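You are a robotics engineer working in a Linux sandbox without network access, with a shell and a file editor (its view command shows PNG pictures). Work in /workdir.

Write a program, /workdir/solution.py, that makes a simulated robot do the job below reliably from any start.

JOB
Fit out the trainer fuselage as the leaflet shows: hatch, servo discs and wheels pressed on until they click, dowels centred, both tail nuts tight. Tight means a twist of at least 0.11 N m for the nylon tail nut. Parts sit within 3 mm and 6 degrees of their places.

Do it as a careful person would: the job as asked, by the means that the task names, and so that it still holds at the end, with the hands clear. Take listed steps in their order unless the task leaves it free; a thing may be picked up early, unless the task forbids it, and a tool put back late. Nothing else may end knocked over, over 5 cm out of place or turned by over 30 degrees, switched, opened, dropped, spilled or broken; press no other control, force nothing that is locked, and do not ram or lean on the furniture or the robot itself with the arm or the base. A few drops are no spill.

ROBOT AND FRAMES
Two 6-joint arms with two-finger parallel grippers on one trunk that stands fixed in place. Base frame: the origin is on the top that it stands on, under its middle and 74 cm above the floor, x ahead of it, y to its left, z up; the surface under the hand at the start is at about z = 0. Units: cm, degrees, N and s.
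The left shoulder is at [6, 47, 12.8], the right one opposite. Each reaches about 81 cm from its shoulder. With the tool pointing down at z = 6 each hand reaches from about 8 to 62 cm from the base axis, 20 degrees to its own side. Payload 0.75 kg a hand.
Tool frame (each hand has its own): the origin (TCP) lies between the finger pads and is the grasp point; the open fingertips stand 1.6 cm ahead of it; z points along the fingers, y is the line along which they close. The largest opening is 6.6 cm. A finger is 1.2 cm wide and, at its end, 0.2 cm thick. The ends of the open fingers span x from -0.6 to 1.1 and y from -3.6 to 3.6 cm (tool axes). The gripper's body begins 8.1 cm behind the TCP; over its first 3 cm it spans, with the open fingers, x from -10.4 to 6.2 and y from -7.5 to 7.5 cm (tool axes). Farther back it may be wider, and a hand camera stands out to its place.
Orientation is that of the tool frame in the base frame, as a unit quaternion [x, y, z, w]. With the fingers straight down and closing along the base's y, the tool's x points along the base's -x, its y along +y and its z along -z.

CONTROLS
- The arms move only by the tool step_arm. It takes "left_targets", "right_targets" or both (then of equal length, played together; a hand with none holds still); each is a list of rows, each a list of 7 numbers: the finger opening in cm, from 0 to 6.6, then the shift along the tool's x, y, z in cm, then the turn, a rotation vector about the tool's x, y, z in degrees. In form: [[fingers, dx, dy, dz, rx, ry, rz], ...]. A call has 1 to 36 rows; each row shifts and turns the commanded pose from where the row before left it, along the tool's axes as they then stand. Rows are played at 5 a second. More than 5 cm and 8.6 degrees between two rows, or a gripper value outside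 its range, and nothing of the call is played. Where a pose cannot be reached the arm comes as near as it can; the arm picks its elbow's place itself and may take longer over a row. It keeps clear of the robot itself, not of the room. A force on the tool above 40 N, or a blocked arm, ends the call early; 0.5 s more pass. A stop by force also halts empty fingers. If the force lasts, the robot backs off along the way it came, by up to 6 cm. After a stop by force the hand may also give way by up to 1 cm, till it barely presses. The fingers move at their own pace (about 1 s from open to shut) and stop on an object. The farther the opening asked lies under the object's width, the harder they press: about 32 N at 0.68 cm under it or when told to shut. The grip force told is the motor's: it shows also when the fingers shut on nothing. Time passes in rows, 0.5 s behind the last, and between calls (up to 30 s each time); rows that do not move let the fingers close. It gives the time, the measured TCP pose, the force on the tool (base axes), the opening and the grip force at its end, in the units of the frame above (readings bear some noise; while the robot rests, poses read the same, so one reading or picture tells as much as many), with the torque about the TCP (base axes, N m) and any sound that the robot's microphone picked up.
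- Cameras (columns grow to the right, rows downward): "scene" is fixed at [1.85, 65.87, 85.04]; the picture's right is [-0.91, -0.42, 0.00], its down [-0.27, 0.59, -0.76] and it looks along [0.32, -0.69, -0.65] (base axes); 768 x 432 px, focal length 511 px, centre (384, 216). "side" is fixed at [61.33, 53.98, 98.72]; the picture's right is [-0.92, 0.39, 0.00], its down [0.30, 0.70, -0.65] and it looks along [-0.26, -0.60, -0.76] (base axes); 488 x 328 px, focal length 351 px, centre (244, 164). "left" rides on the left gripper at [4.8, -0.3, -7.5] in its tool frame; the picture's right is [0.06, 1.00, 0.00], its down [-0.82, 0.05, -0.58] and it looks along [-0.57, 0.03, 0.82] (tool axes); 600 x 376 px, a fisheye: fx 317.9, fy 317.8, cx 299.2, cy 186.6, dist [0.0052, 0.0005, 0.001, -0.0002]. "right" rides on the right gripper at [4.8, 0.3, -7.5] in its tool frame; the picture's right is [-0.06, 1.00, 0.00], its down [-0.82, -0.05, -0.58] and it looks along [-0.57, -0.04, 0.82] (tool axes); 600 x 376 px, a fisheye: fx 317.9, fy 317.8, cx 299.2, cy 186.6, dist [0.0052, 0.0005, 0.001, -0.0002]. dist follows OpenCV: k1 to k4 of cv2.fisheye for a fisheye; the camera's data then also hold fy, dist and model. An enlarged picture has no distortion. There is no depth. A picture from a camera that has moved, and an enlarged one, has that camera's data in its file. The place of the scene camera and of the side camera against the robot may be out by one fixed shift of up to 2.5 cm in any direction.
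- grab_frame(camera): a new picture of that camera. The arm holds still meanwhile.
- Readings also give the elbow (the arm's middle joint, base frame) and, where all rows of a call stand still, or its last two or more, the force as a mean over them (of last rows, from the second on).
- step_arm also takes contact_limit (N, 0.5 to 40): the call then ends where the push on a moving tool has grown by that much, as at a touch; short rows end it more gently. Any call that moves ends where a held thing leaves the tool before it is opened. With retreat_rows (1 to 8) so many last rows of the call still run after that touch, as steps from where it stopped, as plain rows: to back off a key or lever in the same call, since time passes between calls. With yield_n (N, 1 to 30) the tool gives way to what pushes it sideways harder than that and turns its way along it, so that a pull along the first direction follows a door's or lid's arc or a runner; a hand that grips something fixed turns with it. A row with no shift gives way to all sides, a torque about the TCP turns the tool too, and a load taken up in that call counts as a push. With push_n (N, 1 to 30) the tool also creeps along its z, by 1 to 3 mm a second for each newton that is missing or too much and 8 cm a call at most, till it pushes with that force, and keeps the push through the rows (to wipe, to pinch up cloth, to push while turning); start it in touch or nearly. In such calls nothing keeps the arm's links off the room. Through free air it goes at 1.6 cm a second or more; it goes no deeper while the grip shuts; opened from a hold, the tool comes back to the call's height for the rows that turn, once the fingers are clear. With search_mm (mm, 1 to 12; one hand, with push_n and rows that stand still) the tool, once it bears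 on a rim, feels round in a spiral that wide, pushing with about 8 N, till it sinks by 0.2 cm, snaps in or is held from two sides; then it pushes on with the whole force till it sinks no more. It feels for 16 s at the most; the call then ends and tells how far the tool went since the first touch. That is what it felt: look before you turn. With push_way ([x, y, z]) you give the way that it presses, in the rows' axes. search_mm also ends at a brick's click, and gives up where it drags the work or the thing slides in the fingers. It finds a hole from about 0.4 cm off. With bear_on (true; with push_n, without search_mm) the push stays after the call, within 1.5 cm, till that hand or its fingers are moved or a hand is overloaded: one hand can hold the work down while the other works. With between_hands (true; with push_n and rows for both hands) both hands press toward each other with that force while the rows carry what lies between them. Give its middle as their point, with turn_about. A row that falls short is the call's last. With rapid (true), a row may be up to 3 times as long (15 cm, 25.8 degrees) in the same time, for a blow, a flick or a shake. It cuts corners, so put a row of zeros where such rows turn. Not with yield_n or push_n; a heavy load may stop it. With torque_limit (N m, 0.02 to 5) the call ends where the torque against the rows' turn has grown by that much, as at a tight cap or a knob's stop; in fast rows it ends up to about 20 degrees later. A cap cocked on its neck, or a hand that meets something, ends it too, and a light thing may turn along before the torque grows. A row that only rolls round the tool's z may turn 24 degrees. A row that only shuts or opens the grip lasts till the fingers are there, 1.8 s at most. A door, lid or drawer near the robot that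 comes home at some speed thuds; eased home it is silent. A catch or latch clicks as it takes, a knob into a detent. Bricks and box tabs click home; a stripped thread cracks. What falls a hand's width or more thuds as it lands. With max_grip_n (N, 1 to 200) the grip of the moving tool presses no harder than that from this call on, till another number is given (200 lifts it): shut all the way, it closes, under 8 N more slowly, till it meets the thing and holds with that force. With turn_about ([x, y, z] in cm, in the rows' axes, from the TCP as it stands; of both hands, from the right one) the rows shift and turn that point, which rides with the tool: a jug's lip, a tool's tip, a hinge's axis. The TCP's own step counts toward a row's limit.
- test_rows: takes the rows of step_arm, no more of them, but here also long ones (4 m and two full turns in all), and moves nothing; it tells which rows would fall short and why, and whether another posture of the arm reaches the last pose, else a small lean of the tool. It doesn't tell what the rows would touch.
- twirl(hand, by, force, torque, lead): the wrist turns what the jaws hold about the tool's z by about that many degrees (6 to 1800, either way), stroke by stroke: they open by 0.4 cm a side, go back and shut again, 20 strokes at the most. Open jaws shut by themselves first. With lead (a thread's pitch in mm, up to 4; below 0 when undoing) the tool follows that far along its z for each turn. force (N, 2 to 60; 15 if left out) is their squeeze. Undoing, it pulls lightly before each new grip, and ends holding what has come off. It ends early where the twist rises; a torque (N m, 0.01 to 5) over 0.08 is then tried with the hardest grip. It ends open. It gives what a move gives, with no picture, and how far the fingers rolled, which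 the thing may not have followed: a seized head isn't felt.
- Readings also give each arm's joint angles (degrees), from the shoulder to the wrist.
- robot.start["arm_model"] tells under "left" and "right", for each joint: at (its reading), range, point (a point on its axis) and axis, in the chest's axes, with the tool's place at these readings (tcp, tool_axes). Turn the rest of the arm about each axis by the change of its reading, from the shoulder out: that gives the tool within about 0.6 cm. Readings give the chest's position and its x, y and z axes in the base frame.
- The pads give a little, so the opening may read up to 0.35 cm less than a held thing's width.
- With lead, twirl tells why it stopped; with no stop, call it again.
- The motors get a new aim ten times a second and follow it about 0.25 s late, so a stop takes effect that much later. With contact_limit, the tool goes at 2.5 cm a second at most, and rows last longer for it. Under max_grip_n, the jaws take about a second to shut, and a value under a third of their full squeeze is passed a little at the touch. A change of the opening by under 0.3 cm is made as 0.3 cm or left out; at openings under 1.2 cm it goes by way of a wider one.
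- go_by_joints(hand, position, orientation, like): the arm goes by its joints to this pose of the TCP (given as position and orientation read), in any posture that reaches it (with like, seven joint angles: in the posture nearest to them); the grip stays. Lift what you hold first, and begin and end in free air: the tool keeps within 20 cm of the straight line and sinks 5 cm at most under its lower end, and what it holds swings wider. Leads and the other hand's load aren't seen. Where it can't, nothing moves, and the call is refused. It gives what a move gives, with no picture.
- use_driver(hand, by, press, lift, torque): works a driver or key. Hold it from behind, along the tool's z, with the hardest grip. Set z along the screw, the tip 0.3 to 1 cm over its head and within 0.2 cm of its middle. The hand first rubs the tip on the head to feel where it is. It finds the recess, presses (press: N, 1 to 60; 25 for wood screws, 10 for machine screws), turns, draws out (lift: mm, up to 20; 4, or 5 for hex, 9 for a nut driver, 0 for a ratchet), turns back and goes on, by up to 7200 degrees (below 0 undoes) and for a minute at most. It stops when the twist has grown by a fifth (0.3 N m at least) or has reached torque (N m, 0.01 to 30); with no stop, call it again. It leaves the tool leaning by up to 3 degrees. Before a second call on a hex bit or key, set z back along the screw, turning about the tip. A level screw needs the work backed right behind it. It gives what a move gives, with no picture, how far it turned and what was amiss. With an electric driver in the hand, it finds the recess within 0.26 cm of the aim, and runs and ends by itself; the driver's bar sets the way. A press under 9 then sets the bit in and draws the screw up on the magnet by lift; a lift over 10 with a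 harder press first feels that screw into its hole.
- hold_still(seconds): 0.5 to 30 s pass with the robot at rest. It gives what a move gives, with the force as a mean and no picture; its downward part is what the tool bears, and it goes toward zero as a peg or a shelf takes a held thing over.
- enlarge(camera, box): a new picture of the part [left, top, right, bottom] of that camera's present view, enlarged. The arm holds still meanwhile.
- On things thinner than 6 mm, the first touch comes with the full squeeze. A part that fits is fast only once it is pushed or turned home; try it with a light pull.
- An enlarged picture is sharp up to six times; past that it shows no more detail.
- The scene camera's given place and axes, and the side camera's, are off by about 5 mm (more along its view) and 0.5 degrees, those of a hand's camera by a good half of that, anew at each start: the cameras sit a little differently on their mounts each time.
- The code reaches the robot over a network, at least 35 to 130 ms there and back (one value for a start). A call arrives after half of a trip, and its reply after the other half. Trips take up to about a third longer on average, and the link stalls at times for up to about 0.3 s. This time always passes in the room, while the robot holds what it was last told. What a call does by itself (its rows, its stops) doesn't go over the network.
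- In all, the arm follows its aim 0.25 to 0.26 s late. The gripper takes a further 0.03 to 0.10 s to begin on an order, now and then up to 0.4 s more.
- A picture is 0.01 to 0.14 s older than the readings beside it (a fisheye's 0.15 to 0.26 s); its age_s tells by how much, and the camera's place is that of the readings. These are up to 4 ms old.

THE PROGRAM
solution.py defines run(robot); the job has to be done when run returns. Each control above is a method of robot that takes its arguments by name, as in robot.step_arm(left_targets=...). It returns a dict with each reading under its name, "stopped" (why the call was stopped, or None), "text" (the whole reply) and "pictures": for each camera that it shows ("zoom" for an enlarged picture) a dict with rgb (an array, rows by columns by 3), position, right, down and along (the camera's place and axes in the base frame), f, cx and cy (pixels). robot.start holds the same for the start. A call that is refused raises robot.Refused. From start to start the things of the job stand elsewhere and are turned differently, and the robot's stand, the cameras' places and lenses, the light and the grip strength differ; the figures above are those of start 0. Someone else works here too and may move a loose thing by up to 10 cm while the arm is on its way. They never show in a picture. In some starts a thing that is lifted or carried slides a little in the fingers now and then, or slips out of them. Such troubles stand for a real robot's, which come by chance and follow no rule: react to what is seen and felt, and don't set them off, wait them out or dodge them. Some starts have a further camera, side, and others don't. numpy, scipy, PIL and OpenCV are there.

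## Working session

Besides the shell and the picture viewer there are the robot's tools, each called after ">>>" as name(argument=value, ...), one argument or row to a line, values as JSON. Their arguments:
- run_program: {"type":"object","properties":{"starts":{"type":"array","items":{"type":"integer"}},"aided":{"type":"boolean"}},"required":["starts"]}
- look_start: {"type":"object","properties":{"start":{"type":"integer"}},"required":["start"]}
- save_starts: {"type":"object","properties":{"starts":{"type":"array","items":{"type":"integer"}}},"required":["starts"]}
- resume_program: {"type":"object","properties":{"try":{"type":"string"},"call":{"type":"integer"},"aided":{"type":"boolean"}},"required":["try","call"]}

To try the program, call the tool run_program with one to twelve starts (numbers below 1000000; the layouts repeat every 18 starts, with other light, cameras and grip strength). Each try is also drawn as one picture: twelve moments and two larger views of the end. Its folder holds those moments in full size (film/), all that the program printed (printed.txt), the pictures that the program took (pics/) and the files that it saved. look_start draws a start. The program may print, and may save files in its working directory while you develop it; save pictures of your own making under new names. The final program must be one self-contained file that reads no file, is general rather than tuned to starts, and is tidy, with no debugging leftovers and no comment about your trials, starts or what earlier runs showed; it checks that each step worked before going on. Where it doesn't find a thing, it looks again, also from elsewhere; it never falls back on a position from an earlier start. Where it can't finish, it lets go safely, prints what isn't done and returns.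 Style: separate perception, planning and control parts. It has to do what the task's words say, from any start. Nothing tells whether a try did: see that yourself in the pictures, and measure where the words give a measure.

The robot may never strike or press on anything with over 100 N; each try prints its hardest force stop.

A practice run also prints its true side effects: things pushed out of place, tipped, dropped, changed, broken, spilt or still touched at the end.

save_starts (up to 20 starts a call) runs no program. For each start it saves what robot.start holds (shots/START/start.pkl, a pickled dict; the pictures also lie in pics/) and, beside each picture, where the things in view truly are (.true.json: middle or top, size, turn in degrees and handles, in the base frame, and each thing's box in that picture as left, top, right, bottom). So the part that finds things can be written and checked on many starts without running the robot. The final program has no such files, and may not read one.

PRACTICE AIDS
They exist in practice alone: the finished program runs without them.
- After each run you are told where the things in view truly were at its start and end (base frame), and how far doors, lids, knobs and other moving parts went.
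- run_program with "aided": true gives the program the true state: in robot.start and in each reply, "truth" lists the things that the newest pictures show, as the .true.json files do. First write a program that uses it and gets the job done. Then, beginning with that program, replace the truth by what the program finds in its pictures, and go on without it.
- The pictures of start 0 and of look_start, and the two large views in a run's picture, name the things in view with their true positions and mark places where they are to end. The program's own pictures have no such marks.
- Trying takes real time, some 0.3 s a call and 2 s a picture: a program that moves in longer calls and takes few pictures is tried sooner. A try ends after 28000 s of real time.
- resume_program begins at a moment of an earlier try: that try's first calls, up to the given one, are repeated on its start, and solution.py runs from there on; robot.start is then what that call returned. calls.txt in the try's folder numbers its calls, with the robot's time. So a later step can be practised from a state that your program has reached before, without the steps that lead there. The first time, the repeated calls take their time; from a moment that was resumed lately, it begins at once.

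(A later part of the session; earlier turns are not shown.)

```bash
cd /workdir && cat src/46_scene.py src/40_fit.py
```

```text
# ======================================================================================================
# PERCEPTION: the things on the bench, and what one picture tells about them
# ======================================================================================================
KIT = {TANK: 1, HATCH: 1, PACK: 1, RECEIVER: 1, SERVO: 3, DISC: 3, DOWEL: 2, TAILPLANE: 1, FIN: 1, NUT: 2, WHEEL: 2}
BENCH = [solid.prepare() for solid in bench_shape()]
OVERHEAD = [solid for solid in FUSELAGE.solids if solid.points[:, 2].min() > 2.5]


class Thing:
    def __init__(self, kind, where, merit=1.0):
        self.kind, self.pose, self.merit = kind, where, merit

    @property
    def centre(self):
        return apply(self.pose, self.kind.centre)

    @property
    def raised(self):
        return apply(self.pose, self.kind.points)[:, 2].min() > 0.2

    def solids(self):
        return placed(self.kind.solids, self.pose)

    def leeway(self, centimetres, degrees):
        """The covariance of its pose if it may have shifted and turned that much on the table."""
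        return doubt([centimetres, centimetres, 0.03], [0.3, 0.3, degrees if self.kind.period else 0.1], pose(self.centre))

    def footprint(self):
        return cv2.convexHull(apply(self.pose, self.kind.points)[:, :2].astype(np.float32))

    def overlaps(self, other):
        if np.linalg.norm(self.centre - other.centre) > self.kind.radius + other.kind.radius:
            return False
        first, second = self.footprint(), other.footprint()
        return cv2.intersectConvexConvex(first, second)[0] > 0.15 * min(cv2.contourArea(first), cv2.contourArea(second))


class Scene:
    def __init__(self):
        self.loose, self.fitted, self.stands, self.traces = [], [], [], []

    def solids(self, without=None, stands=True):
        things = [thing for thing in self.loose + self.fitted if thing is not without]
        return self.stands * stands + [solid for thing in things for solid in thing.solids()]

    def missing(self, kind):
        return KIT[kind] - sum(thing.kind is kind for thing in self.loose + self.fitted)

    def on_stand(self, thing):
        return any((solid.planes @ [*thing.centre[:2], 0.15, 1]).max() < 0.2 for solid in self.stands)

    def merit(self, thing):
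        """Bigger things go first; those that come on stands are likelier to lie raised where there is one."""
        odd = thing.kind.stand and self.stands and self.on_stand(thing) != thing.raised
        return thing.merit * thing.kind.radius ** 0.15 * (0.7 if odd else 1)

    def adopt(self, candidates):
        """Takes the likeliest of these for the things that are missing; each place is explained only once."""
        for thing in sorted(candidates, key=self.merit, reverse=True):
            if self.missing(thing.kind) and not any(thing.overlaps(other) for other in self.loose):
                self.loose.append(thing)
                if thing.raised and not self.on_stand(thing):
                    self.stands += placed(thing.kind.stand, thing.pose)


class Sight:
    """A picture from a hand's camera."""

    def __init__(self, calibration, side, data, opening):
        self.calibration, self.side, self.picture, self.opening = calibration, side, Picture(data), opening
        self.joints = calibration.arms[side].solve(self.picture.camera @ inverse(calibration.drawn_mounts[side]))
        calibration.arrive(side, self.joints)
        self.carried = []

    @property
    def camera(self):
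        return self.calibration.tool(self.side, self.joints) @ self.calibration.mount(self.side)

    def hand(self):
        """The fingers and their load, in the camera's frame."""
        return placed(finger_shape(self.opening) + self.carried, inverse(self.calibration.mount(self.side)))

    def colouring(self, hiding=()):
        return Colouring(self.picture, self.camera, self.hand() + placed(hiding, inverse(self.camera)))

    def shows(self, thing):
        """Whether a thing lies in the picture, hidden neither by the hand nor by the fuselage."""
        points = apply(inverse(self.camera) @ thing.pose, thing.kind.points[::1 + len(thing.kind.points) // 30])
        depth = cast(self.hand() + placed(FUSELAGE.solids, inverse(self.camera)), points)[0]
        return np.mean(self.picture.contains(self.picture.project(points), 5) & (depth > 0.99)) > 0.9

    def teach(self, effect, solids, guess, noise, others, least):
        prior = self.calibration.spread(effect) + noise
        found = fit([self.picture], solids, guess, prior, others)
        good = found.quality > least and found.count > 60 and found.surprise < 6.5
        if good:
            self.calibration.learn(effect, guess, prior, found)
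        return good

    def fix_on_fingers(self):
        guess = inverse(self.calibration.mount(self.side))
        return self.teach(self.calibration.finger_effect(self.side), finger_shape(self.opening), guess, doubt(0.03, 0.1), [], 0.5)

    def fix_on_fuselage(self, others=(), least=0.45):
        effect, guess = self.calibration.scene_effect(self.side, self.joints), inverse(self.camera)
        return self.teach(effect, FUSELAGE.solids, guess, doubt(0.02, 0.06), self.hand() + placed(others, guess), least)

    def seek_fuselage(self, reach):
        """Brings the calibration near to the truth when the fuselage may be far from where it is due."""
        seen = notice_fuselage(self.colouring(), reach, self.hand())
        if seen.quality > 0.45:
            self.calibration.explain(self.side, self.joints, seen.pose)

    def measure(self, thing, covariance, others=()):
        """Fits a thing that is not held; `covariance` is that of its pose, in the fuselage's frame."""
        view = inverse(self.camera)
        prior = carried(covariance, view) + self.calibration.spread(self.calibration.scene_effect(self.side, self.joints))
        found = fit([self.picture], thing.kind.solids, view @ thing.pose, prior,
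                    self.hand() + placed(FUSELAGE.solids + list(others), view), 300)
        found.pose, found.covariance = self.camera @ found.pose, carried(found.covariance, self.camera)
        return found

    def pin_down(self, thing, covariance, others):
        """Measures a thing closely. Little but its ends tells how far along a dowel lies, so other places are tried too."""
        measure = lambda where: self.measure(Thing(thing.kind, where), covariance, others)
        if thing.kind not in (DOWEL, DOWEL_ENDS):
            return measure(thing.pose)
        return measure(thing.pose).improved(measure, lambda now: [now @ shift(y=slide) for slide in (-1.5, -0.7, 0.7, 1.5)])

    def measure_held(self, kind, hold, along, about, others):
        """Fits a held thing whose pose in the tool's frame may be off along the pads and about the line between them."""
        mount, covariance = self.calibration.mount(self.side), doubt([along, 0.1, along], [2, about, 2], PADS)
        found = fit([self.picture], kind.solids, inverse(mount) @ hold, carried(covariance, inverse(mount)),
                    self.hand() + placed(FUSELAGE.solids + list(others), inverse(self.camera)))
        found.pose = mount @ found.pose
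        return found

    def find_held(self, kind, hold, others):
        """Fits a held thing, allowing for more of a slide and of a swivel the less well it fits."""
        held = self.measure_held(kind, hold, 0.15, 2.5, others)
        for enough, along, about in ((0.85, 0.5, 8), (0.5, 1.0, 20)):
            if held.quality < enough:
                slid = self.measure_held(kind, hold, along, about, others)
                held = slid if slid.quality > max(held.quality + 0.06, 0.5) else held
        if held.quality > 0.62:
            return held
        return held.improved(lambda guess: self.measure_held(kind, guess, 0.1, 1, others),
                             lambda now: [PADS @ spin("y", pitch) @ inverse(PADS) @ now for pitch in (-8, -6, -4, -2, 2, 4, 6, 8)])

    def hues(self, points):
        """Redness and yellowness at points on a dowel that lies across the fuselage, and which of them show."""
        view, fingers = inverse(self.camera), placed(finger_shape(self.opening), inverse(self.calibration.mount(self.side)))
        pixels = self.picture.project(apply(view, points + np.array([[(x, 0, 0)] for x in (-0.07, 0, 0.07)])))
        shown = cast(fingers + placed(FUSELAGE.solids, view), apply(view, points))[0] > 0.985
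        return -np.diff(np.log(self.picture.read(pixels, 0.8).mean(0) + 15)), shown & self.picture.contains(pixels[1], 1)

    def woodiness(self, where, points):
        """Above zero for those points that show the colour of a dowel with about this pose, below for those that show another."""
        hues, shown = self.hues(apply(where, np.outer(np.linspace(-5, 3, 60), (0, 1, 0))))
        wood = hues[shown & (np.abs(hues[:, 0] - 0.4) < 0.2)][:12]
        if len(wood) < 4:
            return np.zeros(len(points))
        hues, shown = self.hues(points)
        return shown * np.clip(2.5 - np.linalg.norm((hues - np.median(wood, axis=0)) * [25, 15], axis=1), -1, 1)

    def dowel_tip(self, where):
        """Where the far end is of a dowel that is thought to have this pose. An outline is apt to take the hole behind
        the end for the end itself, so its height is found by following the wood's own colour up to where it stops."""
        tip, rises = apply(where, DOWEL_TIP), np.linspace(-2, 2, 161)
        likeness = np.cumsum(self.woodiness(where, tip + np.outer(rises + 0.21, UP)))
        return tip + rises[likeness.argmax()] * UP * (likeness.max() > 2.5)

    def lies_on_rim(self, where):
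        """Whether a dowel that should have this pose passes over the far wall instead of through it."""
        return np.sum(self.woodiness(where, np.array([(where[0, 3] + x, -3.8, RIM) for x in np.linspace(-0.5, 0.5, 21)])) > 0) > 2

    def candidates(self, kinds, as_laid_out=False):
        """What may be things of these kinds on the table."""
        colouring, found = self.colouring(OVERHEAD), []
        for kind in kinds:
            for rest in kind.rests[:1] if as_laid_out else kind.rests:
                tried = []
                for score, where in notice(kind, rest, colouring):
                    thing, turn = Thing(kind, where), heading(where @ inverse(rest))
                    if any(np.linalg.norm(thing.centre - at) < 0.8 and abs(wrap(turn - way, kind.period or 1)) < 30 for at, way in tried):
                        continue
                    tried.append((thing.centre, turn))
                    seen = self.measure(thing, thing.leeway(0.3, 6))
                    if seen.quality > 0.5 and score * seen.quality > 0.3:
                        found.append(Thing(kind, seen.pose, score * seen.quality))
        return found

# ======================================================================================================
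# PERCEPTION: fitting the outline of a shape to pictures
# ======================================================================================================
class Picture:
    """A distortion-free picture with its lens data and the camera's pose as it is read."""

    def __init__(self, data):
        self.rgb, self.f, self.centre = data["rgb"], float(data["f"]), np.array([data["cx"], data["cy"]]) - 0.5
        self.size = np.array(self.rgb.shape[1::-1])
        axes = Rotation.from_matrix(np.array([data["right"], data["down"], data["along"]]).T).as_matrix()
        self.camera = pose(data["position"], axes)
        self.levels = {}

    def project(self, points):
        return points[..., :2] / np.maximum(points[..., 2:], 1e-3) * self.f + self.centre

    def rays(self, pixels):
        return np.concatenate([(pixels - self.centre) / self.f, np.ones(pixels.shape[:-1] + (1,))], axis=-1)

    def contains(self, pixels, margin=0):
        return np.all((pixels >= margin) & (pixels <= self.size - 1 - margin), axis=-1)

    def read(self, pixels, blur):
        """Colours at these pixels (rows x columns x 2) of the picture blurred by that much."""
        if blur not in self.levels:
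            self.levels[blur] = cv2.GaussianBlur(self.rgb.astype(np.float32), (0, 0), blur)
        return cv2.remap(self.levels[blur], pixels.astype(np.float32), None, cv2.INTER_LINEAR, borderMode=cv2.BORDER_REPLICATE)


def tone(log_colours):
    """Log colours as brightness and two hue values, the hue weighted as the more dependable."""
    return log_colours @ np.array([[0.33, 0.9, 0.5], [0.34, -0.9, 0.5], [0.33, 0.0, -1.0]], np.float32)


class Outline:
    """Points on the visible edges of solids (given in the camera's frame), with the change of colour due at each."""

    def __init__(self, picture, solids, count, scale=1.0):
        ends, source = [np.zeros((0, 2, 3))], [np.zeros((0, 3), int)]
        for index, solid in enumerate(solids):
            if solid.traced:
                facing = (solid.planes[:, 3] > 0)[solid.sides]
                pairs = solid.ends[(facing[:, 0] != facing[:, 1]) | (solid.sharp & facing[:, 0])]
                ends.append(solid.points[pairs])
                source.append(np.c_[np.full(len(pairs), index), pairs])
        ends, source = np.concatenate(ends), np.concatenate(source)
        low, high = self.clipped(picture, ends)
        along = ends[:, 1] - ends[:, 0]
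        first, last = ends[:, 0] + low[:, None] * along, ends[:, 0] + high[:, None] * along
        chord = picture.project(last) - picture.project(first)
        length = np.linalg.norm(chord, axis=1) * (high > low)
        total = np.r_[0, np.cumsum(length)]
        marks = np.arange(1.0, total[-1], max(2.5 * scale, total[-1] / (3 * count)))
        edge = np.searchsorted(total, marks) - 1
        share = (marks - total[edge]) / length[edge]
        share = share * first[edge, 2] / (share * first[edge, 2] + (1 - share) * last[edge, 2])
        share = low[edge] + share * (high - low)[edge]
        points = ends[edge, 0] + share[:, None] * along[edge]
        pixels, normals = picture.project(points), unit(chord[edge] @ [[0, 1], [-1, 0]])
        rays = picture.rays(np.concatenate([pixels, pixels + 1.2 * scale * normals, pixels - 1.2 * scale * normals]))
        depth, paint, face = (np.array(np.split(a, 3)) for a in cast(solids, rays))
        depth = np.minimum(depth, 1e3)
        gap = np.abs(np.sum(face[1] * (rays[2 * len(points):] * depth[2][:, None] - points), axis=1))
        crease = (np.sum(face[1] * face[2], axis=1) < 0.7) | (gap > 0.3)
        visible = (depth[0] > points[:, 2] - 0.04) & (depth[1:].min(0) > points[:, 2] - 0.5)
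        keep = visible & ((paint[1] != paint[2]) | crease)
        change = tone(LOG_COLOURS[paint[1]] - LOG_COLOURS[paint[2]]) * [0.6, 1, 1]
        contrast = np.linalg.norm(change, axis=1)
        self.known = ((contrast > 0.12) & ~CHANGEABLE[paint[1]] & ~CHANGEABLE[paint[2]])[keep]
        self.weight = np.where(self.known, np.clip(0.5 + contrast[keep], 0, 1), 0.45)
        self.change, self.source, self.share = unit(change)[keep], source[edge][keep], share[keep]
        self.picture, self.points, self.pixels, self.normals = picture, points[keep], pixels[keep], normals[keep]

    @staticmethod
    def clipped(picture, ends):
        """The stretch of each edge that lies in the picture."""
        (left, top, _), (right, bottom, _) = picture.rays(np.array([[3.0, 3.0], picture.size - 4.0]))
        inside = ends @ np.array([[1, 0, -left], [-1, 0, right], [0, 1, -top], [0, -1, bottom]]).T
        slope = inside[:, 1] - inside[:, 0]
        slope[slope == 0] = 1e-12
        crossing = -inside[:, 0] / slope
        return np.where(slope > 0, crossing, 0).max(1).clip(0, 1), np.where(slope < 0, crossing, 1).min(1).clip(0, 1)

    def gradient(self):
        """Pixels that each point moves across its edge, per centimetre along the camera's axes."""
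        flat = self.normals * self.picture.f / self.points[:, 2:]
        return np.c_[flat, -np.sum(flat * self.points[:, :2], axis=1) / self.points[:, 2]]

    def jacobian(self):
        gradient = self.gradient()
        return np.c_[gradient, np.cross(self.points, gradient)]

    def response(self, reach, scale):
        """How much the picture looks like the due edge at whole steps of `scale` pixels to either side."""
        steps = np.arange(-reach - 1, reach + 2) * scale
        pixels = self.pixels[:, None] + steps[:, None] * self.normals[:, None]
        tangent = (self.normals @ [[0, 1], [-1, 0]])[:, None] * scale
        colours = sum(self.picture.read(pixels + side * tangent, 0.7 * scale) for side in (-1, 0, 1)) / 3
        rise = tone((colours[:, 2:] - colours[:, :-2]) / (colours[:, 1:-1].mean(2, keepdims=True) + 20))
        plain = tone(colours[:, 2:] - colours[:, :-2])
        signed = np.einsum("ijk,ik->ij", rise, self.change)
        size = np.linalg.norm(rise, axis=2)
        strength = np.where(self.known[:, None], np.maximum(signed, 0.12 * size), size)
        sharpness = np.linalg.norm(plain, axis=2)
        return strength / (strength + 0.07) * self.picture.contains(pixels[:, 1:-1], 1), sharpness


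class Evidence:
    """The edges found across an outline's points: for each point, the best few offsets and their scores."""

    def __init__(self, outline, reach, scale):
        score, sharpness = outline.response(reach, scale)
        middle, before, after = sharpness[:, 1:-1], sharpness[:, :-2], sharpness[:, 2:]
        peaks = np.where((middle >= before) & (middle > after), score[:, 1:-1], 0)
        peaks = np.clip((peaks - 0.15) / 0.7, 0, 1)
        order = np.argsort(-peaks, axis=1)[:, :8]
        take = lambda values: np.take_along_axis(values, order, 1)
        vertex = 0.5 * (take(before) - take(after)) / np.minimum(take(before + after - 2 * middle), -1e-6)
        self.offsets = (order + 1 - reach + vertex.clip(-0.5, 0.5)) * scale
        self.scores = take(peaks)

    def match(self, predicted, width):
        """For each point the edge that goes best with the predicted offset, and how well."""
        merit = self.scores * np.exp(-0.5 * ((self.offsets - predicted[:, None]) / width[:, None]) ** 2)
        best, rows = merit.argmax(1), np.arange(len(merit))
        return self.offsets[rows, best], merit[rows, best]


class Fit:
    """A pose in the camera's frame, its covariance, and the share of the outline that the pictures bear out."""

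    def __init__(self, found, covariance, quality=0.0, count=0, surprise=0.0):
        self.pose, self.covariance, self.quality, self.count, self.surprise = found, covariance, quality, count, surprise

    @property
    def support(self):
        return (self.quality - 0.45) * self.count

    def improved(self, measure, variants):
        """Measures again from variants of the best pose so far, for as long as that explains more of the picture."""
        best = self
        for _ in range(4):
            rival = max(map(measure, variants(best.pose)), key=lambda found: found.support)
            if rival.support < max(best.support, 0) + 5:
                break
            best = rival
        return best


def search(design, evidence, weight, scale):
    """Promising starts, in units of the prior's deviations, from a grid over its most telling directions."""
    _, sizes, axes = np.linalg.svd(design, full_matrices=False)
    sizes = sizes / np.sqrt(len(design))
    step = 1.5 * scale
    while np.prod(2 * np.floor(2.8 * sizes / step) + 1) > 6000:
        step *= 1.15
    ticks = [np.arange(-n, n + 1) * step / max(size, 1e-9) for size in sizes for n in [int(2.8 * size / step)]]
    grid = np.array(list(itertools.product(*ticks))) @ axes
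    grid = grid[np.sum(grid ** 2, axis=1) < 13]
    some = np.arange(0, len(design), 1 + len(design) // 300)
    reach = int(np.abs(evidence.offsets).max() / scale) + 3
    offsets = np.arange(-reach, reach + 1) * scale
    field = (evidence.scores[some, :, None] * np.exp(-0.5 * ((evidence.offsets[some, :, None] - offsets) / step) ** 2)).max(1)
    cells = np.rint(grid @ design[some].T / scale).astype(int).clip(-reach, reach) + reach
    merit = field[np.arange(len(some)), cells] @ weight[some] / weight[some].sum() - 0.003 * np.sum(grid ** 2, axis=1)
    starts = []
    for index in np.argsort(-merit)[:200]:
        if len(starts) < 6 and all(np.sqrt(np.mean((design @ (grid[index] - s)) ** 2)) > 2 * step for s in starts):
            starts.append(grid[index])
    return starts, step


def settle(design, evidence, weight, start, prior_offset, widths, noise):
    """Robust least squares from a start; gives the step, its information matrix and each point's merit."""
    step = start
    for width in widths:
        offsets, merit = evidence.match(design @ step, width * np.ones(len(design)))
        share = weight * merit / noise ** 2
        information = design.T @ (design * share[:, None]) + np.eye(len(step))
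        step = np.linalg.solve(information, design.T @ (share * offsets) - prior_offset)
    return step, information, evidence.match(design @ step, widths[-1] * np.ones(len(design)))[1]


def fit(pictures, solids, guess, covariance, others=(), count=450):
    """Fits solids to pictures taken from one place. `guess` is their pose in the camera's frame, `covariance` that of
    a twist in that frame, and `others` are solids in that frame which may hide them or lie behind them."""
    values, vectors = np.linalg.eigh(covariance)
    root = vectors * np.sqrt(np.maximum(values, 1e-14))
    others = placed(others, np.eye(4), traced=False)
    found, state, left, result = guess, np.zeros(6), np.eye(6), Fit(guess, covariance)
    calm = 0
    for _ in range(9):
        scene = placed(solids, found) + others
        outlines = [o for o in (Outline(p, scene, count) for p in pictures) if len(o.points)]
        if sum(len(o.points) for o in outlines) < 15:
            return Fit(guess, covariance)
        design = np.vstack([o.jacobian() for o in outlines]) @ root
        motion = np.sqrt(np.mean(np.sum((design @ left) ** 2, axis=1)))
        scale = 1 if motion < 6 else 2 if motion < 20 else 3 if motion < 40 else 5
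        reach = int(np.clip(3.2 * motion / scale + 4, 5, 60))
        parts = [Evidence(o, reach, scale) for o in outlines]
        evidence, weight = parts[0], np.concatenate([o.weight for o in outlines])
        evidence.offsets, evidence.scores = np.vstack([e.offsets for e in parts]), np.vstack([e.scores for e in parts])
        noise = 0.35 * scale * np.sqrt(max(1.0, len(design) / 40))
        starts, width = search(design @ left, evidence, weight, scale) if motion > 2 else ([np.zeros(6)], 1.5)
        widths = np.geomspace(1.3 * width, 0.9 * scale, 7)
        trials = [settle(design, evidence, weight, left @ start, state, widths, noise) for start in starts]
        step, information, merit = max(trials, key=lambda t: t[2] @ weight / weight.sum() - 0.004 * np.sum((state + t[0]) ** 2))
        state = state + step
        found = twist_pose(root @ step) @ found
        moved = np.sqrt(np.mean((design @ step) ** 2))
        result = Fit(found, root @ np.linalg.inv(information) @ root.T, merit @ weight / weight.sum(), len(design), np.linalg.norm(state))
        calm = calm + 1 if scale == 1 and moved < 1.0 else 0
        if calm >= 2 or (calm and moved < 0.25):
            break
        left = left * min(0.6, max(0.3 * moved, 0.7 * scale) / max(motion, 1e-6))
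    return result
```

```bash
cd /workdir && cat src/54_plan.py; cat dev/x5.py dev/full.py dev/trace.py dev/sub.py
```

```text
# ======================================================================================================
# PLANNING: grasps, views and routes
# ======================================================================================================
PARKED = {"left": np.array([0, -28, 104, 0, 100, 0.0]), "right": np.array([15, -28, 104, 0, 100, 0.0])}
SKINS = {kind: skin(kind.solids, 0.4 + kind.radius / 15) for kind in KIT}


class Trouble(Exception):
    """Something did not go as planned."""


class Stopped(Trouble):
    """The robot ended a move early."""


class OutOfReach(Trouble):
    def __init__(self):
        super().__init__("out of reach")


class Plan:
    """A hand and a grip, with the poses that the part is deemed to have where it lies and where it goes."""

    def __init__(self, cost, side, grip, thing, lying, seat, seated):
        self.cost, self.side, self.grip = cost, side, grip
        self.thing, self.lying, self.seat, self.seated = thing, lying, seat, seated

    def pick(self, back=0.0):
        return self.lying @ self.grip.onset @ shift(z=-back)

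    def put(self):
        return self.seated @ self.grip.tool


def approach_distance(kind, grip):
    """How far the tool has to draw back for its fingertips to be well clear of the part."""
    points = apply(inverse(grip.onset), SKINS[kind][:, :3])
    return 1.6 - points[np.abs(points[:, 0]) < 2, 2].min() + grip.headroom


def touching_distance(room, tool, balls, way):
    """How far back along a way a tool has to be for it only just to touch something."""
    back = 4.0
    for step in 2 * 0.5 ** np.arange(8):
        back += step if room.gap(moved_balls(pose(-back * way) @ tool, balls), 0.1) <= 0 else -step
    return back


class Planner:
    def __init__(self, calibration, scene):
        self.calibration, self.scene, self.setbacks = calibration, scene, []

    def trunk(self, margin=0.0):
        """The robot's mast and the feet of its arms."""
        rods = [((0, 0), 5.8, 9), ((0, 0), 2.6, 110)]
        rods += [(arm.shoulder[:2], *size) for arm in self.calibration.arms.values() for size in ((11.3, 7.5), (8.5, 15))]
        return placed([rod(radius + margin, "z", centre, (0, top + margin), "black", sides=16) for centre, radius, top in rods],
                      inverse(self.calibration.fuselage))

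    def room(self, without=None, table=0.0, stands=True):
        """Everything in the way; the table may be deemed lower."""
        return Room(placed(BENCH[:1], shift(z=table)) + BENCH[1:] + FUSELAGE.solids + self.scene.solids(without, stands) + self.trunk())

    def slack(self, side, tools):
        """Degrees left to the joints' limits; the elbow's nearness to the end wall counts as such a limit."""
        arm, joints = self.calibration.arms[side], self.calibration.joints(side, tools)
        way, raised = np.radians(joints[..., 0] - heading(self.calibration.fuselage)), np.radians(joints[..., 1])
        reach = np.minimum(*[(30 * np.sin(raised) + ahead * np.cos(raised)) * np.cos(way) for ahead in (0, 6)])
        room = apply(inverse(self.calibration.fuselage), arm.shoulder)[0] + reach - 2 * np.abs(np.sin(way)) - 4.2 - END_WALL
        return np.fmin(arm.slack(joints), 3 + 8 * (room - 0.3))

    def costs(self, room, stations, openings, least):
        """For each hand the cost of each row of tool poses, by their nearness to joint limits, things and setbacks."""
        slack = {side: self.slack(side, stations).min(-1) for side in SIDES}
        tightness, trunk = np.full(len(stations), np.inf), Room(self.trunk(1.5))
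        for index in np.nonzero(np.maximum(*slack.values()) > 3)[0]:
            gap = 1.0
            for tool in stations[index]:
                gap = room.hand_gap(tool, openings[index], gap) if gap > least else gap
            if gap > least:
                tightness[index] = 3 * (1 - gap) ** 3 + 6 * trunk.hand_gap(stations[index, 0], openings[index], 0) ** 2
        costs = {side: tightness + np.where(s > 3, (np.maximum(28 - s, 0) / 11) ** 2, np.inf) for side, s in slack.items()}
        for side, tool in self.setbacks:
            costs[side] += 3 * np.exp(-np.sum(((stations[:, 0] - tool) * [2, 2, 2, 0.25]) ** 2, axis=(1, 2)))
        return costs

    def grip_costs(self, kind, where, room, stations, opening, least):
        """For each hand and grip, the cost and the best of the poses that the part may be deemed to have."""
        poses, grips = where @ likenesses(kind), GRIPS[kind]
        tools = np.array([stations(like, grip) for grip in grips for like in poses])
        costs = self.costs(room, tools, np.repeat([opening(grip) for grip in grips], len(poses)), least)
        steep = np.degrees(np.arccos(np.clip(-tools[:, 0, 2, 2], -1, 1))) / 90
        costs = {side: (cost + steep ** 2).reshape(len(grips), -1) for side, cost in costs.items()}
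        return {side: (cost.min(1), poses[cost.argmin(1)]) for side, cost in costs.items()}

    def pick_costs(self, thing, where):
        backs = {grip: approach_distance(thing.kind, grip) for grip in GRIPS[thing.kind]}
        stations = lambda like, grip: [*(like @ grip.onset @ shift(z=-back) for back in (0, 1.5, backs[grip])),
                                       shift(z=1.6 * grip.headroom - 1) @ like @ grip.onset]
        return self.grip_costs(thing.kind, where, self.room(thing, table=-0.8), stations, lambda grip: grip.open, 0.1)

    def seat_costs(self, seat):
        if seat in AXLES:
            entry = lambda like, grip: [seat.before(seat.depth) @ like @ grip.tool]
            costs = self.grip_costs(WHEEL, seat.pose, self.room(), entry, lambda grip: grip.width, -0.6)
            hub_free = [grip.width > WHEEL_RADIUS for grip in GRIPS[WHEEL]]
            return {side: (np.where(hub_free, cost, np.inf), poses) for side, (cost, poses) in costs.items()}
        stations = lambda like, grip: [*(seat.before(before) @ like @ grip.tool for before in (seat.short, seat.depth, seat.clear)),
                                       seat.before(seat.short) @ like @ grip.tool @ shift(z=-2.5)]
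        return self.grip_costs(seat.kind, seat.pose, self.room(table=-0.8), stations, lambda grip: grip.loose, -0.12)

    @staticmethod
    def join(thing, picks, seat, seats):
        """The best way to take a thing to a seat with one grip."""
        plans = [Plan(picks[side][0][n] + seats[side][0][n] + grip.cost, side, grip, thing, picks[side][1][n], seat, seats[side][1][n])
                 for side in SIDES for n, grip in enumerate(GRIPS[thing.kind])]
        return min(plans, key=lambda plan: plan.cost)

    def choose(self, things, seat):
        """The best plan for one of these things; it may take the thing to another spot for a new grip first."""
        seats, picks = self.seat_costs(seat), {thing: self.pick_costs(thing, thing.pose) for thing in things}
        best = min((self.join(thing, picks[thing], seat, seats) for thing in things), key=lambda plan: plan.cost)
        if best.cost > 9:
            thing = min(things, key=lambda t: min(cost.min() for cost, _ in picks[t].values()))
            best = self.relay(thing, seat, best.cost - 3) or best
        return best if np.isfinite(best.cost) else None

    def relay(self, thing, seat, least=np.inf):
        """A plan to move a thing to a spot from which it is easily taken to its seat."""
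        picks, seats, best = self.pick_costs(thing, thing.pose), self.seat_costs(seat), None
        enough = 2.5 + sum(min(cost.min() for cost, _ in costs.values()) for costs in (picks, seats))
        for spot in self.free_spots(thing, 30):
            first = self.join(thing, picks, spot, self.seat_costs(spot))
            if first.cost < least:
                total = first.cost + self.join(thing, self.pick_costs(thing, spot.pose), seat, seats).cost
                if total < least:
                    best, least = first, total
            if least < enough:
                break
        return best

    def covered(self, seat):
        """The loose things that will be hard to get at once a seat above them is filled."""
        roof = Room(placed(seat.kind.solids, shift(z=-seat.pose[2, 3]) @ seat.pose))
        return [thing for thing in self.scene.loose
                if thing.kind is not seat.kind and roof.gap(moved_balls(thing.pose, SKINS[thing.kind]), 6) < 6]

    def free_spots(self, thing, count):
        """Places on the table or, for a thing that comes on a stand, those that others like it have left."""
        if thing.kind.stand:
            return [Seat.spot(thing.kind, trace.pose) for trace in self.scene.traces
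                    if trace.kind is thing.kind and not any(trace.overlaps(other) for other in self.scene.loose)]
        room, spots = self.room(thing, table=-9), []
        for number, (x, y, turn) in enumerate(RANDOM.uniform((-35, 11, -70), (10, 32, 70), (20 * count, 3))):
            spot, gap = Seat.spot(thing.kind, shift(x, y) @ spin("z", turn)), 3 if number < 10 * count else 1.5
            if len(spots) < count and room.gap(moved_balls(spot.pose, SKINS[thing.kind]), gap) >= gap:
                spots.append(spot)
        return spots

    def nudge(self, thing, seat):
        """How the right hand's shut fingertips can swing one end of the tailplane a step round on its stand, to where there
        is room to grip it: their first and last poses, and the pose that the tailplane is then due to have."""
        seats, room, plate, stands = self.seat_costs(seat), self.room(thing), Room(thing.solids()), Room(self.scene.stands)
        swung = lambda end, distance: (thing.pose @ shift(y=-end * RIB_Y) @ spin("z", -end * np.degrees(distance / (RIB_Y + 10)))
                                       @ shift(y=end * RIB_Y))
        steady = lambda where: all(stands.gap(moved_balls(where, np.array([[x, 0, -1.65, 0]])), 1) < 0 for x in (-1.5, 0.8))
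        options = [(self.join(thing, self.pick_costs(thing, swung(end, distance)), seat, seats).cost + 0.5 * abs(distance), end, distance)
                   for end in (1, -1) for distance in (-3.6, -2.6, -1.6, 1.6, 2.6, 3.6, 4.6) if steady(swung(end, distance))]
        for cost, end, distance in sorted(options):
            way, step, stations = np.sign(distance) * thing.pose[:3, 0], min(abs(distance), 2.2), []
            for poke in POKES:
                tool = thing.pose @ shift(y=10 * end) @ poke.tool
                touch = pose(-touching_distance(plate, tool, hand_balls(0), way) * way) @ tool
                stations.append([pose(move) @ touch for move in (-0.35 * way, step * way + 0.15 * UP, 3 * UP - 0.35 * way)])
            costs = self.costs(room, np.array(stations), np.zeros(len(POKES)), 0.2)["right"] + [poke.cost for poke in POKES]
            if np.isfinite(cost + costs.min()):
                return *stations[costs.argmin()][:2], swung(end, np.sign(distance) * step)
        raise Trouble("it lies where no hand can get at it")

    def swings(self, nut, seat):
        """Clockwise strokes that there is room for round a nut, the best first: the hand, its tool poses, and which of
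        these is best to come in by."""
        room, found = self.room(nut), []
        for side, grip in itertools.product(SIDES, map(nut_grip, range(-60, 61, 5))):
            tools = np.array([shift(z=0.1) @ seat.pose @ spin("z", -yaw) @ grip.tool for yaw in range(0, 360, 5)])
            joints = self.calibration.joints(side, tools)
            smooth = np.abs(joints - np.roll(joints, 1, 0)).max(1) < 14
            free = [fine and room.hand_gap(tool, NUT_OPENING, 0.3) > 0.2 for tool, fine in zip(tools, smooth & (self.slack(side, tools) > 4))]
            counts = [min(np.argmin(np.roll(free, -first)), 25) for first in range(len(tools))]
            if max(counts) > 4:
                found.append((max(counts) - 3 * grip.cost, side, np.roll(tools, -np.argmax(counts), 0)[:max(counts)]))
        for _, side, tools in sorted(found, key=lambda option: -option[0]):
            slacks = self.slack(side, tools @ shift(z=-2.5))
            yield side, tools, np.argmax([min(slack / 20, room.hand_gap(tool, NUT_OPENING, 1)) for tool, slack in zip(tools, slacks)])

    def margin(self, room, side, tool, opening):
        """How far the hand is from things or, by a like measure, from the arm's limits."""
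        reach = min(0.55, (self.slack(side, tool) + 8) / 45)
        return room.gap(moved_balls(tool, FINE_BODY_BALLS), room.gap(moved_balls(tool, hand_balls(opening, FINE_FINGER_BALLS)), reach))

    def poise(self, room, side, tool, point, opening, like, spread):
        """Turns a tool about one of its points, no more than is needed to give it room. The search begins with turns
        of about `spread` degrees from the pose `like`."""
        leaning = lambda turn: tool @ pose(point) @ pose(turn=turn_matrix(np.radians(turn))) @ pose(-point)
        cost = lambda turn: np.sum((turn / (60, 50, 40)) ** 2) - self.margin(room, side, leaning(turn), opening)
        turns = np.degrees(turn_vector(inverse(tool) @ like)) + spread * RANDOM.normal(size=(8 * spread ** 2, 3))
        turn = min(turns, key=cost)
        for size in (2, -1):
            simplex = turn + size * np.vstack([np.zeros(3), turn_matrix(RANDOM.normal(size=3))])
            turn = minimize(cost, turn, method="Nelder-Mead", options=dict(initial_simplex=simplex, xatol=0.15, fatol=0.01)).x
        return leaning(turn)

    def view(self, point, distance, sides=SIDES):
        """A hand and a tool pose whose camera looks down on a point."""
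        room, options = self.room(), []
        for side in sides:
            outward = point - apply(inverse(self.calibration.fuselage), self.calibration.arms[side].shoulder)
            for yaw, tilt, share in itertools.product((0, -45, 45, -90, 90), range(-10, 51, 10), (1, 0.8)):
                turn = spin("z", np.degrees(np.arctan2(outward[1], outward[0])) + yaw) @ spin("y", 180 - tilt)
                tool = pose(point) @ turn @ shift(-4.8, 0, 7.5 - share * distance)
                slack = self.slack(side, tool)
                if slack > 5:
                    options.append(((tilt / 30) ** 2 + abs(yaw) / 90 + 4 * (1 - share) + 5 / slack, side, tool))
        for _, side, tool in sorted(options, key=lambda option: option[0]):
            if self.gap(room, side, self.calibration.joints(side, tool), hand_balls(MAX_OPENING), 2.5) >= 2.5:
                return side, tool
        raise Trouble("no view of that place")

    def gap(self, room, side, joints, balls, most):
        links = self.calibration.links(side, joints)
        most = room.gap(moved_balls(links[-1], balls), most)
        return room.gap(arm_balls(links), room.gap(moved_balls(links[-1], BODY_BALLS), most))

    def freest(self, room, side, start, ways, balls):
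        """The first of these ways from pose to pose that takes the hand no nearer to things, or else the best of them."""
        now, ranks = min(self.gap(room, side, self.calibration.joints(side, start), balls, 1) - 0.1, 0.6), []
        for way in ways:
            poses = [blend(first, last, share) for first, last in zip([start, *way], way) for share in (0.25, 0.5, 0.75, 1)]
            path = self.calibration.joints(side, np.array(poses))
            if self.calibration.arms[side].slack(path).min() > -4:
                ranks.append((min(self.gap(room, side, joints, balls, now) for joints in path), way))
                if ranks[-1][0] >= now:
                    return way
        return max(ranks, key=lambda rank: rank[0], default=(0, [start]))[1]

    def lift(self, side, tool, balls, thing):
        """Straight up or, from under something, a little way up and then out to a side."""
        ways = [[(0, 0, 3.5)], [(0, 0, 2.5)], [(0, 0, 1.5)]]
        ways[2:2] = [[(0, 0, 0.7), (x, y, 0.8), (x, y, 3)] for x, y, _ in circling(UP, np.repeat([1.5, 3], 8), 45)]
        return self.freest(self.room(thing, -9, False), side, tool, [[pose(move) @ tool for move in way] for way in ways], balls)

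    def withdrawal(self, side, tool, balls, distance):
        ways = [[goal] for share in (1, 0.6, 0.3) for goal in (tool @ shift(z=-share * distance), shift(z=share * distance) @ tool)]
        return self.freest(self.room(), side, tool, ways, balls)

    def route(self, side, start, goal, balls, without=None):
        """Joint readings from start to goal by a few corners; the margin to things grows from both ends."""
        room, arm = self.room(without), self.calibration.arms[side]
        ends = [(joints, self.gap(room, side, joints, balls, 3)) for joints in (start, goal)]

        def free(first, last, margin):
            count = int(arm.sweep(first, last) / 1.2) + 2
            for joints in np.linspace(first, last, count)[np.argsort(np.arange(count) * 0.618 % 1)]:
                wanted = min(margin, *(gap - 0.15 + 0.08 * margin * arm.sweep(joints, end) for end, gap in ends))
                if self.gap(room, side, joints, balls, wanted) < wanted - 1e-6:
                    return False
            return True

        def branches(path, margin):
            end = path[-1]
            moves = [np.array([0, -lift, fold * lift, 0, (1 - fold) * lift * level, 0])
                     for lift in (5, 10, 17, 25, 35) for fold, level in ((0, 0), (0.5, 0), (0, 1))]
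            moves += list(RANDOM.normal((0, -12, 0, 0, 0, 0), (9, 8, 12, 8, 12, 12), (70, 6)) * np.linspace(1, 0.2, 70)[:, None])
            found = (path + [end + move] for move in moves
                     if arm.slack(end + move) > min(3, arm.slack(end)) and free(end, end + move, margin))
            return list(itertools.islice(found, 12))

        trees = [[start]], [[goal]]
        for margin, afresh in ((2.5, True), (1.5, True), (0.8, True), (0.3, True), (0.3, False), (0.3, False)):
            if afresh and free(start, goal, margin):
                return [start, goal]
            trees = [tree[:1] + [longer for path in (tree[:1] if afresh else tree[-3:]) for longer in branches(path, margin)]
                     for tree in trees]
            pairs = sorted(itertools.product(*trees), key=lambda p: sum(map(arm.sweep, p[0] + p[1][::-1], p[0][1:] + p[1][::-1])))
            for first, last in pairs[::1 + len(pairs) // 300]:
                if free(first[-1], last[-1], margin):
                    return first + last[::-1]
        raise Trouble("no free route")
TIME_LIMIT = 1000
_line_up = Threading.line_up
ONCE = []
def _lu(self, before):
    _line_up(self, before)
    if not ONCE and self.seat is SEATS[11] and self.job.calibration.state[0] > 41.5:
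        ONCE.append(1); tip = apply(self.seat.before(self.FAR_WALL) @ self.seat.pose, DOWEL_TIP)
        self.offset = swing(apply(self.seat.pose, (0, 3.8, 0)), tip, tip + 1.4 * UP) @ self.offset
        print("misaim up")
Threading.line_up = _lu
def experiment(robot):
    job = Job(robot); job.survey()
    for i in (10, 11):
        try: job.do_step(SEATS[i]); print(SEATS[i].name, "done at", job.hands["left"].reply["t"], job.hands["right"].reply["t"])
        except Trouble as e: print(SEATS[i].name, "FAILED", e); break
    job.clear_hands()
TIME_LIMIT = 4200


# ---------------------------------------------------------------- development trace
import pickle, time, traceback
np.set_printoptions(precision=2, suppress=True, linewidth=220)
LOG = []
def _wrap(cls, name, after):
    inner = getattr(cls, name)
    def outer(self, *a, **k):
        r = inner(self, *a, **k)
        after(self, r, *a, **k)
        return r
    setattr(cls, name, outer)
def _caller(n=3):
    return "/".join(f.name for f in traceback.extract_stack()[-n - 6:-2] if f.name not in ("outer", "<lambda>", "_caller", "<module>"))
_hand_play = Hand.play
def _play(h, poses, **k):
    try: _hand_play(h, poses, **k)
    finally:
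        LOG.append(dict(kind="play", by=_caller(), side=h.side, n=len(poses), options=k, joints=h.joints, aim=h.arm.solve(poses[-1] if poses else h.command), ways=h.ways.copy(),
                    tool=h.tool, fingers=h.fingers, reply={a: b for a, b in h.reply.items() if a != "pictures"}))
Hand.play = _play
def _homed(h, r, goal, way, before, *a, **k):
    LOG.append(dict(kind="homed", miss=h.miss(pose(-before * way) @ goal, (0.3, 0, 1.6)), t=h.reply["t"]))
_wrap(Hand, "creep", _homed)
_sight_init = Sight.__init__
def _init(self, cal, side, data, opening):
    _sight_init(self, cal, side, data, opening)
    self.number = sum(l["kind"] == "sight" for l in LOG)
    LOG.append(dict(kind="sight", by=_caller(), side=side, number=self.number, data={**data, "rgb": cv2.imencode(".png", data["rgb"])[1]}, opening=opening,
                    state=cal.state.copy(), covariance=cal.covariance.copy(), camera=self.camera, truth=list(TRUTH)))
Sight.__init__ = _init
_fit = fit
def fit(pictures, solids, guess, covariance, others=(), count=450):
    r = _fit(pictures, solids, guess, covariance, others, count)
    by = _caller()
    if "candidates" not in by and "notice" not in by:
        name = next((k.name for k in [FUSELAGE, *KIT] if k.solids is solids), "fingers")
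        LOG.append(dict(kind="fit", by=by, name=name, guess=guess, prior=covariance, pose=r.pose, covariance=r.covariance, quality=r.quality, count=r.count,
                        surprise=r.surprise, sight=sum(l["kind"] == "sight" for l in LOG) - 1))
    return r
_print = print
def print(*a):
    LOG.append(dict(kind="print", text=" ".join(str(np.round(x, 2)) if isinstance(x, float) else str(x) for x in a)))
    if any(w in LOG[-1]["text"] for w in ("TROUBLE", "FAILED", "NOT ", "Traceback", "Error", "real", "strokes", "done", "Done", "dragged")): _print(LOG[-1]["text"][:900])
import io, base64, zlib
CALLS = [0]
class Counted:
    def __init__(self, robot): self.robot, self.start, self.Refused = robot, robot.start, robot.Refused
    def __getattr__(self, name):
        def call(**k):
            CALLS[0] += 1
            r = getattr(self.robot, name)(**k)
            if name not in ("step_arm", "enlarge", "go_by_joints"):
                LOG.append(dict(kind="call", name=name, args=k, reply={a: b for a, b in r.items() if a != "pictures"}))
            if r.get("truth"): TRUTH[:] = r["truth"]
            return r
        return call
TRUTH = []
def _shared():
    return {**{k.name: k for k in KIT}, **{"seat " + s.name: s for s in SEATS}}
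def checkpoint(job, name):
    out = io.BytesIO(); p = pickle.Pickler(out); ids = {id(v): k for k, v in _shared().items()}; ids[id(job.robot)] = "robot"
    p.persistent_id = lambda o: ids.get(id(o)) or ("class " + o.__name__ if isinstance(o, type) and globals().get(o.__name__) is o and o.__module__ == __name__ else None)
    replies = {h: h.reply for h in job.hands.values()}
    for h in replies: h.reply = {a: b for a, b in h.reply.items() if a != "pictures"}
    p.dump(job)
    LOG.append(dict(kind="checkpoint", name=name, call=CALLS[0], data=zlib.compress(out.getvalue())))
def restore(robot, data=None):
    u = pickle.Unpickler(io.BytesIO(zlib.decompress(data or base64.b64decode(CHECKPOINT)))); shared = {**_shared(), "robot": robot}
    u.persistent_load = lambda k: globals()[k[6:]] if k.startswith("class ") else shared[k]
    return u.load()
_fit_part = Job.fit_part
def _checked(job, seat):
    checkpoint(job, seat.name)
    return _fit_part(job, seat)
Job.fit_part = _checked
_run = run
def run(robot):
    began = time.time()
    import threading, ctypes
    me, done = threading.get_ident(), threading.Event()
    def watchdog():
        last, since = None, time.time()
        while not done.wait(5):
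            if CALLS[0] != last: last, since = CALLS[0], time.time()
            if time.time() - began > globals().get("TIME_LIMIT", 900) or time.time() - since > 300:
                ctypes.pythonapi.PyThreadState_SetAsyncExc(ctypes.c_ulong(me), ctypes.py_object(TimeoutError))
    threading.Thread(target=watchdog, daemon=True).start()
    CALLS[0] = globals().get("FIRST_CALL", 0)
    try:
        globals().get("experiment", _run)(Counted(robot))
    except Exception:
        print(traceback.format_exc()[-700:])
    done.set()
    print("real", round(time.time() - began), "cpu", round(time.process_time()))
    pickle.dump(LOG, open("log.pkl", "wb"))
_hand_send = Hand.send
def _send(h, joints):
    before = h.joints.copy()
    try: _hand_send(h, joints)
    finally: LOG.append(dict(kind="send", by=_caller(), side=h.side, aim=joints, before=before, joints=h.joints.copy(), ways=h.ways.copy(), bias=h.bias.copy(), lag=h.lag(joints, h.ways), tool=h.tool, t=h.reply["t"], force=h.reply[h.side + "_force"]))
Hand.send = _send
def sub(p,a,b):
    p='/workdir/src/'+[f for f in __import__('os').listdir('/workdir/src') if f.startswith(str(p))][0]
    s=open(p).read(); assert s.count(a)==1,(p,s.count(a),a); open(p,'w').write(s.replace(a,b))
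def between(p,a,b,new):
    p='/workdir/src/'+[f for f in __import__('os').listdir('/workdir/src') if f.startswith(str(p))][0]
    s=open(p).read(); i=s.index(a); j=s.index(b,i) if b else len(s); open(p,'w').write(s[:i]+new+s[j:])
```

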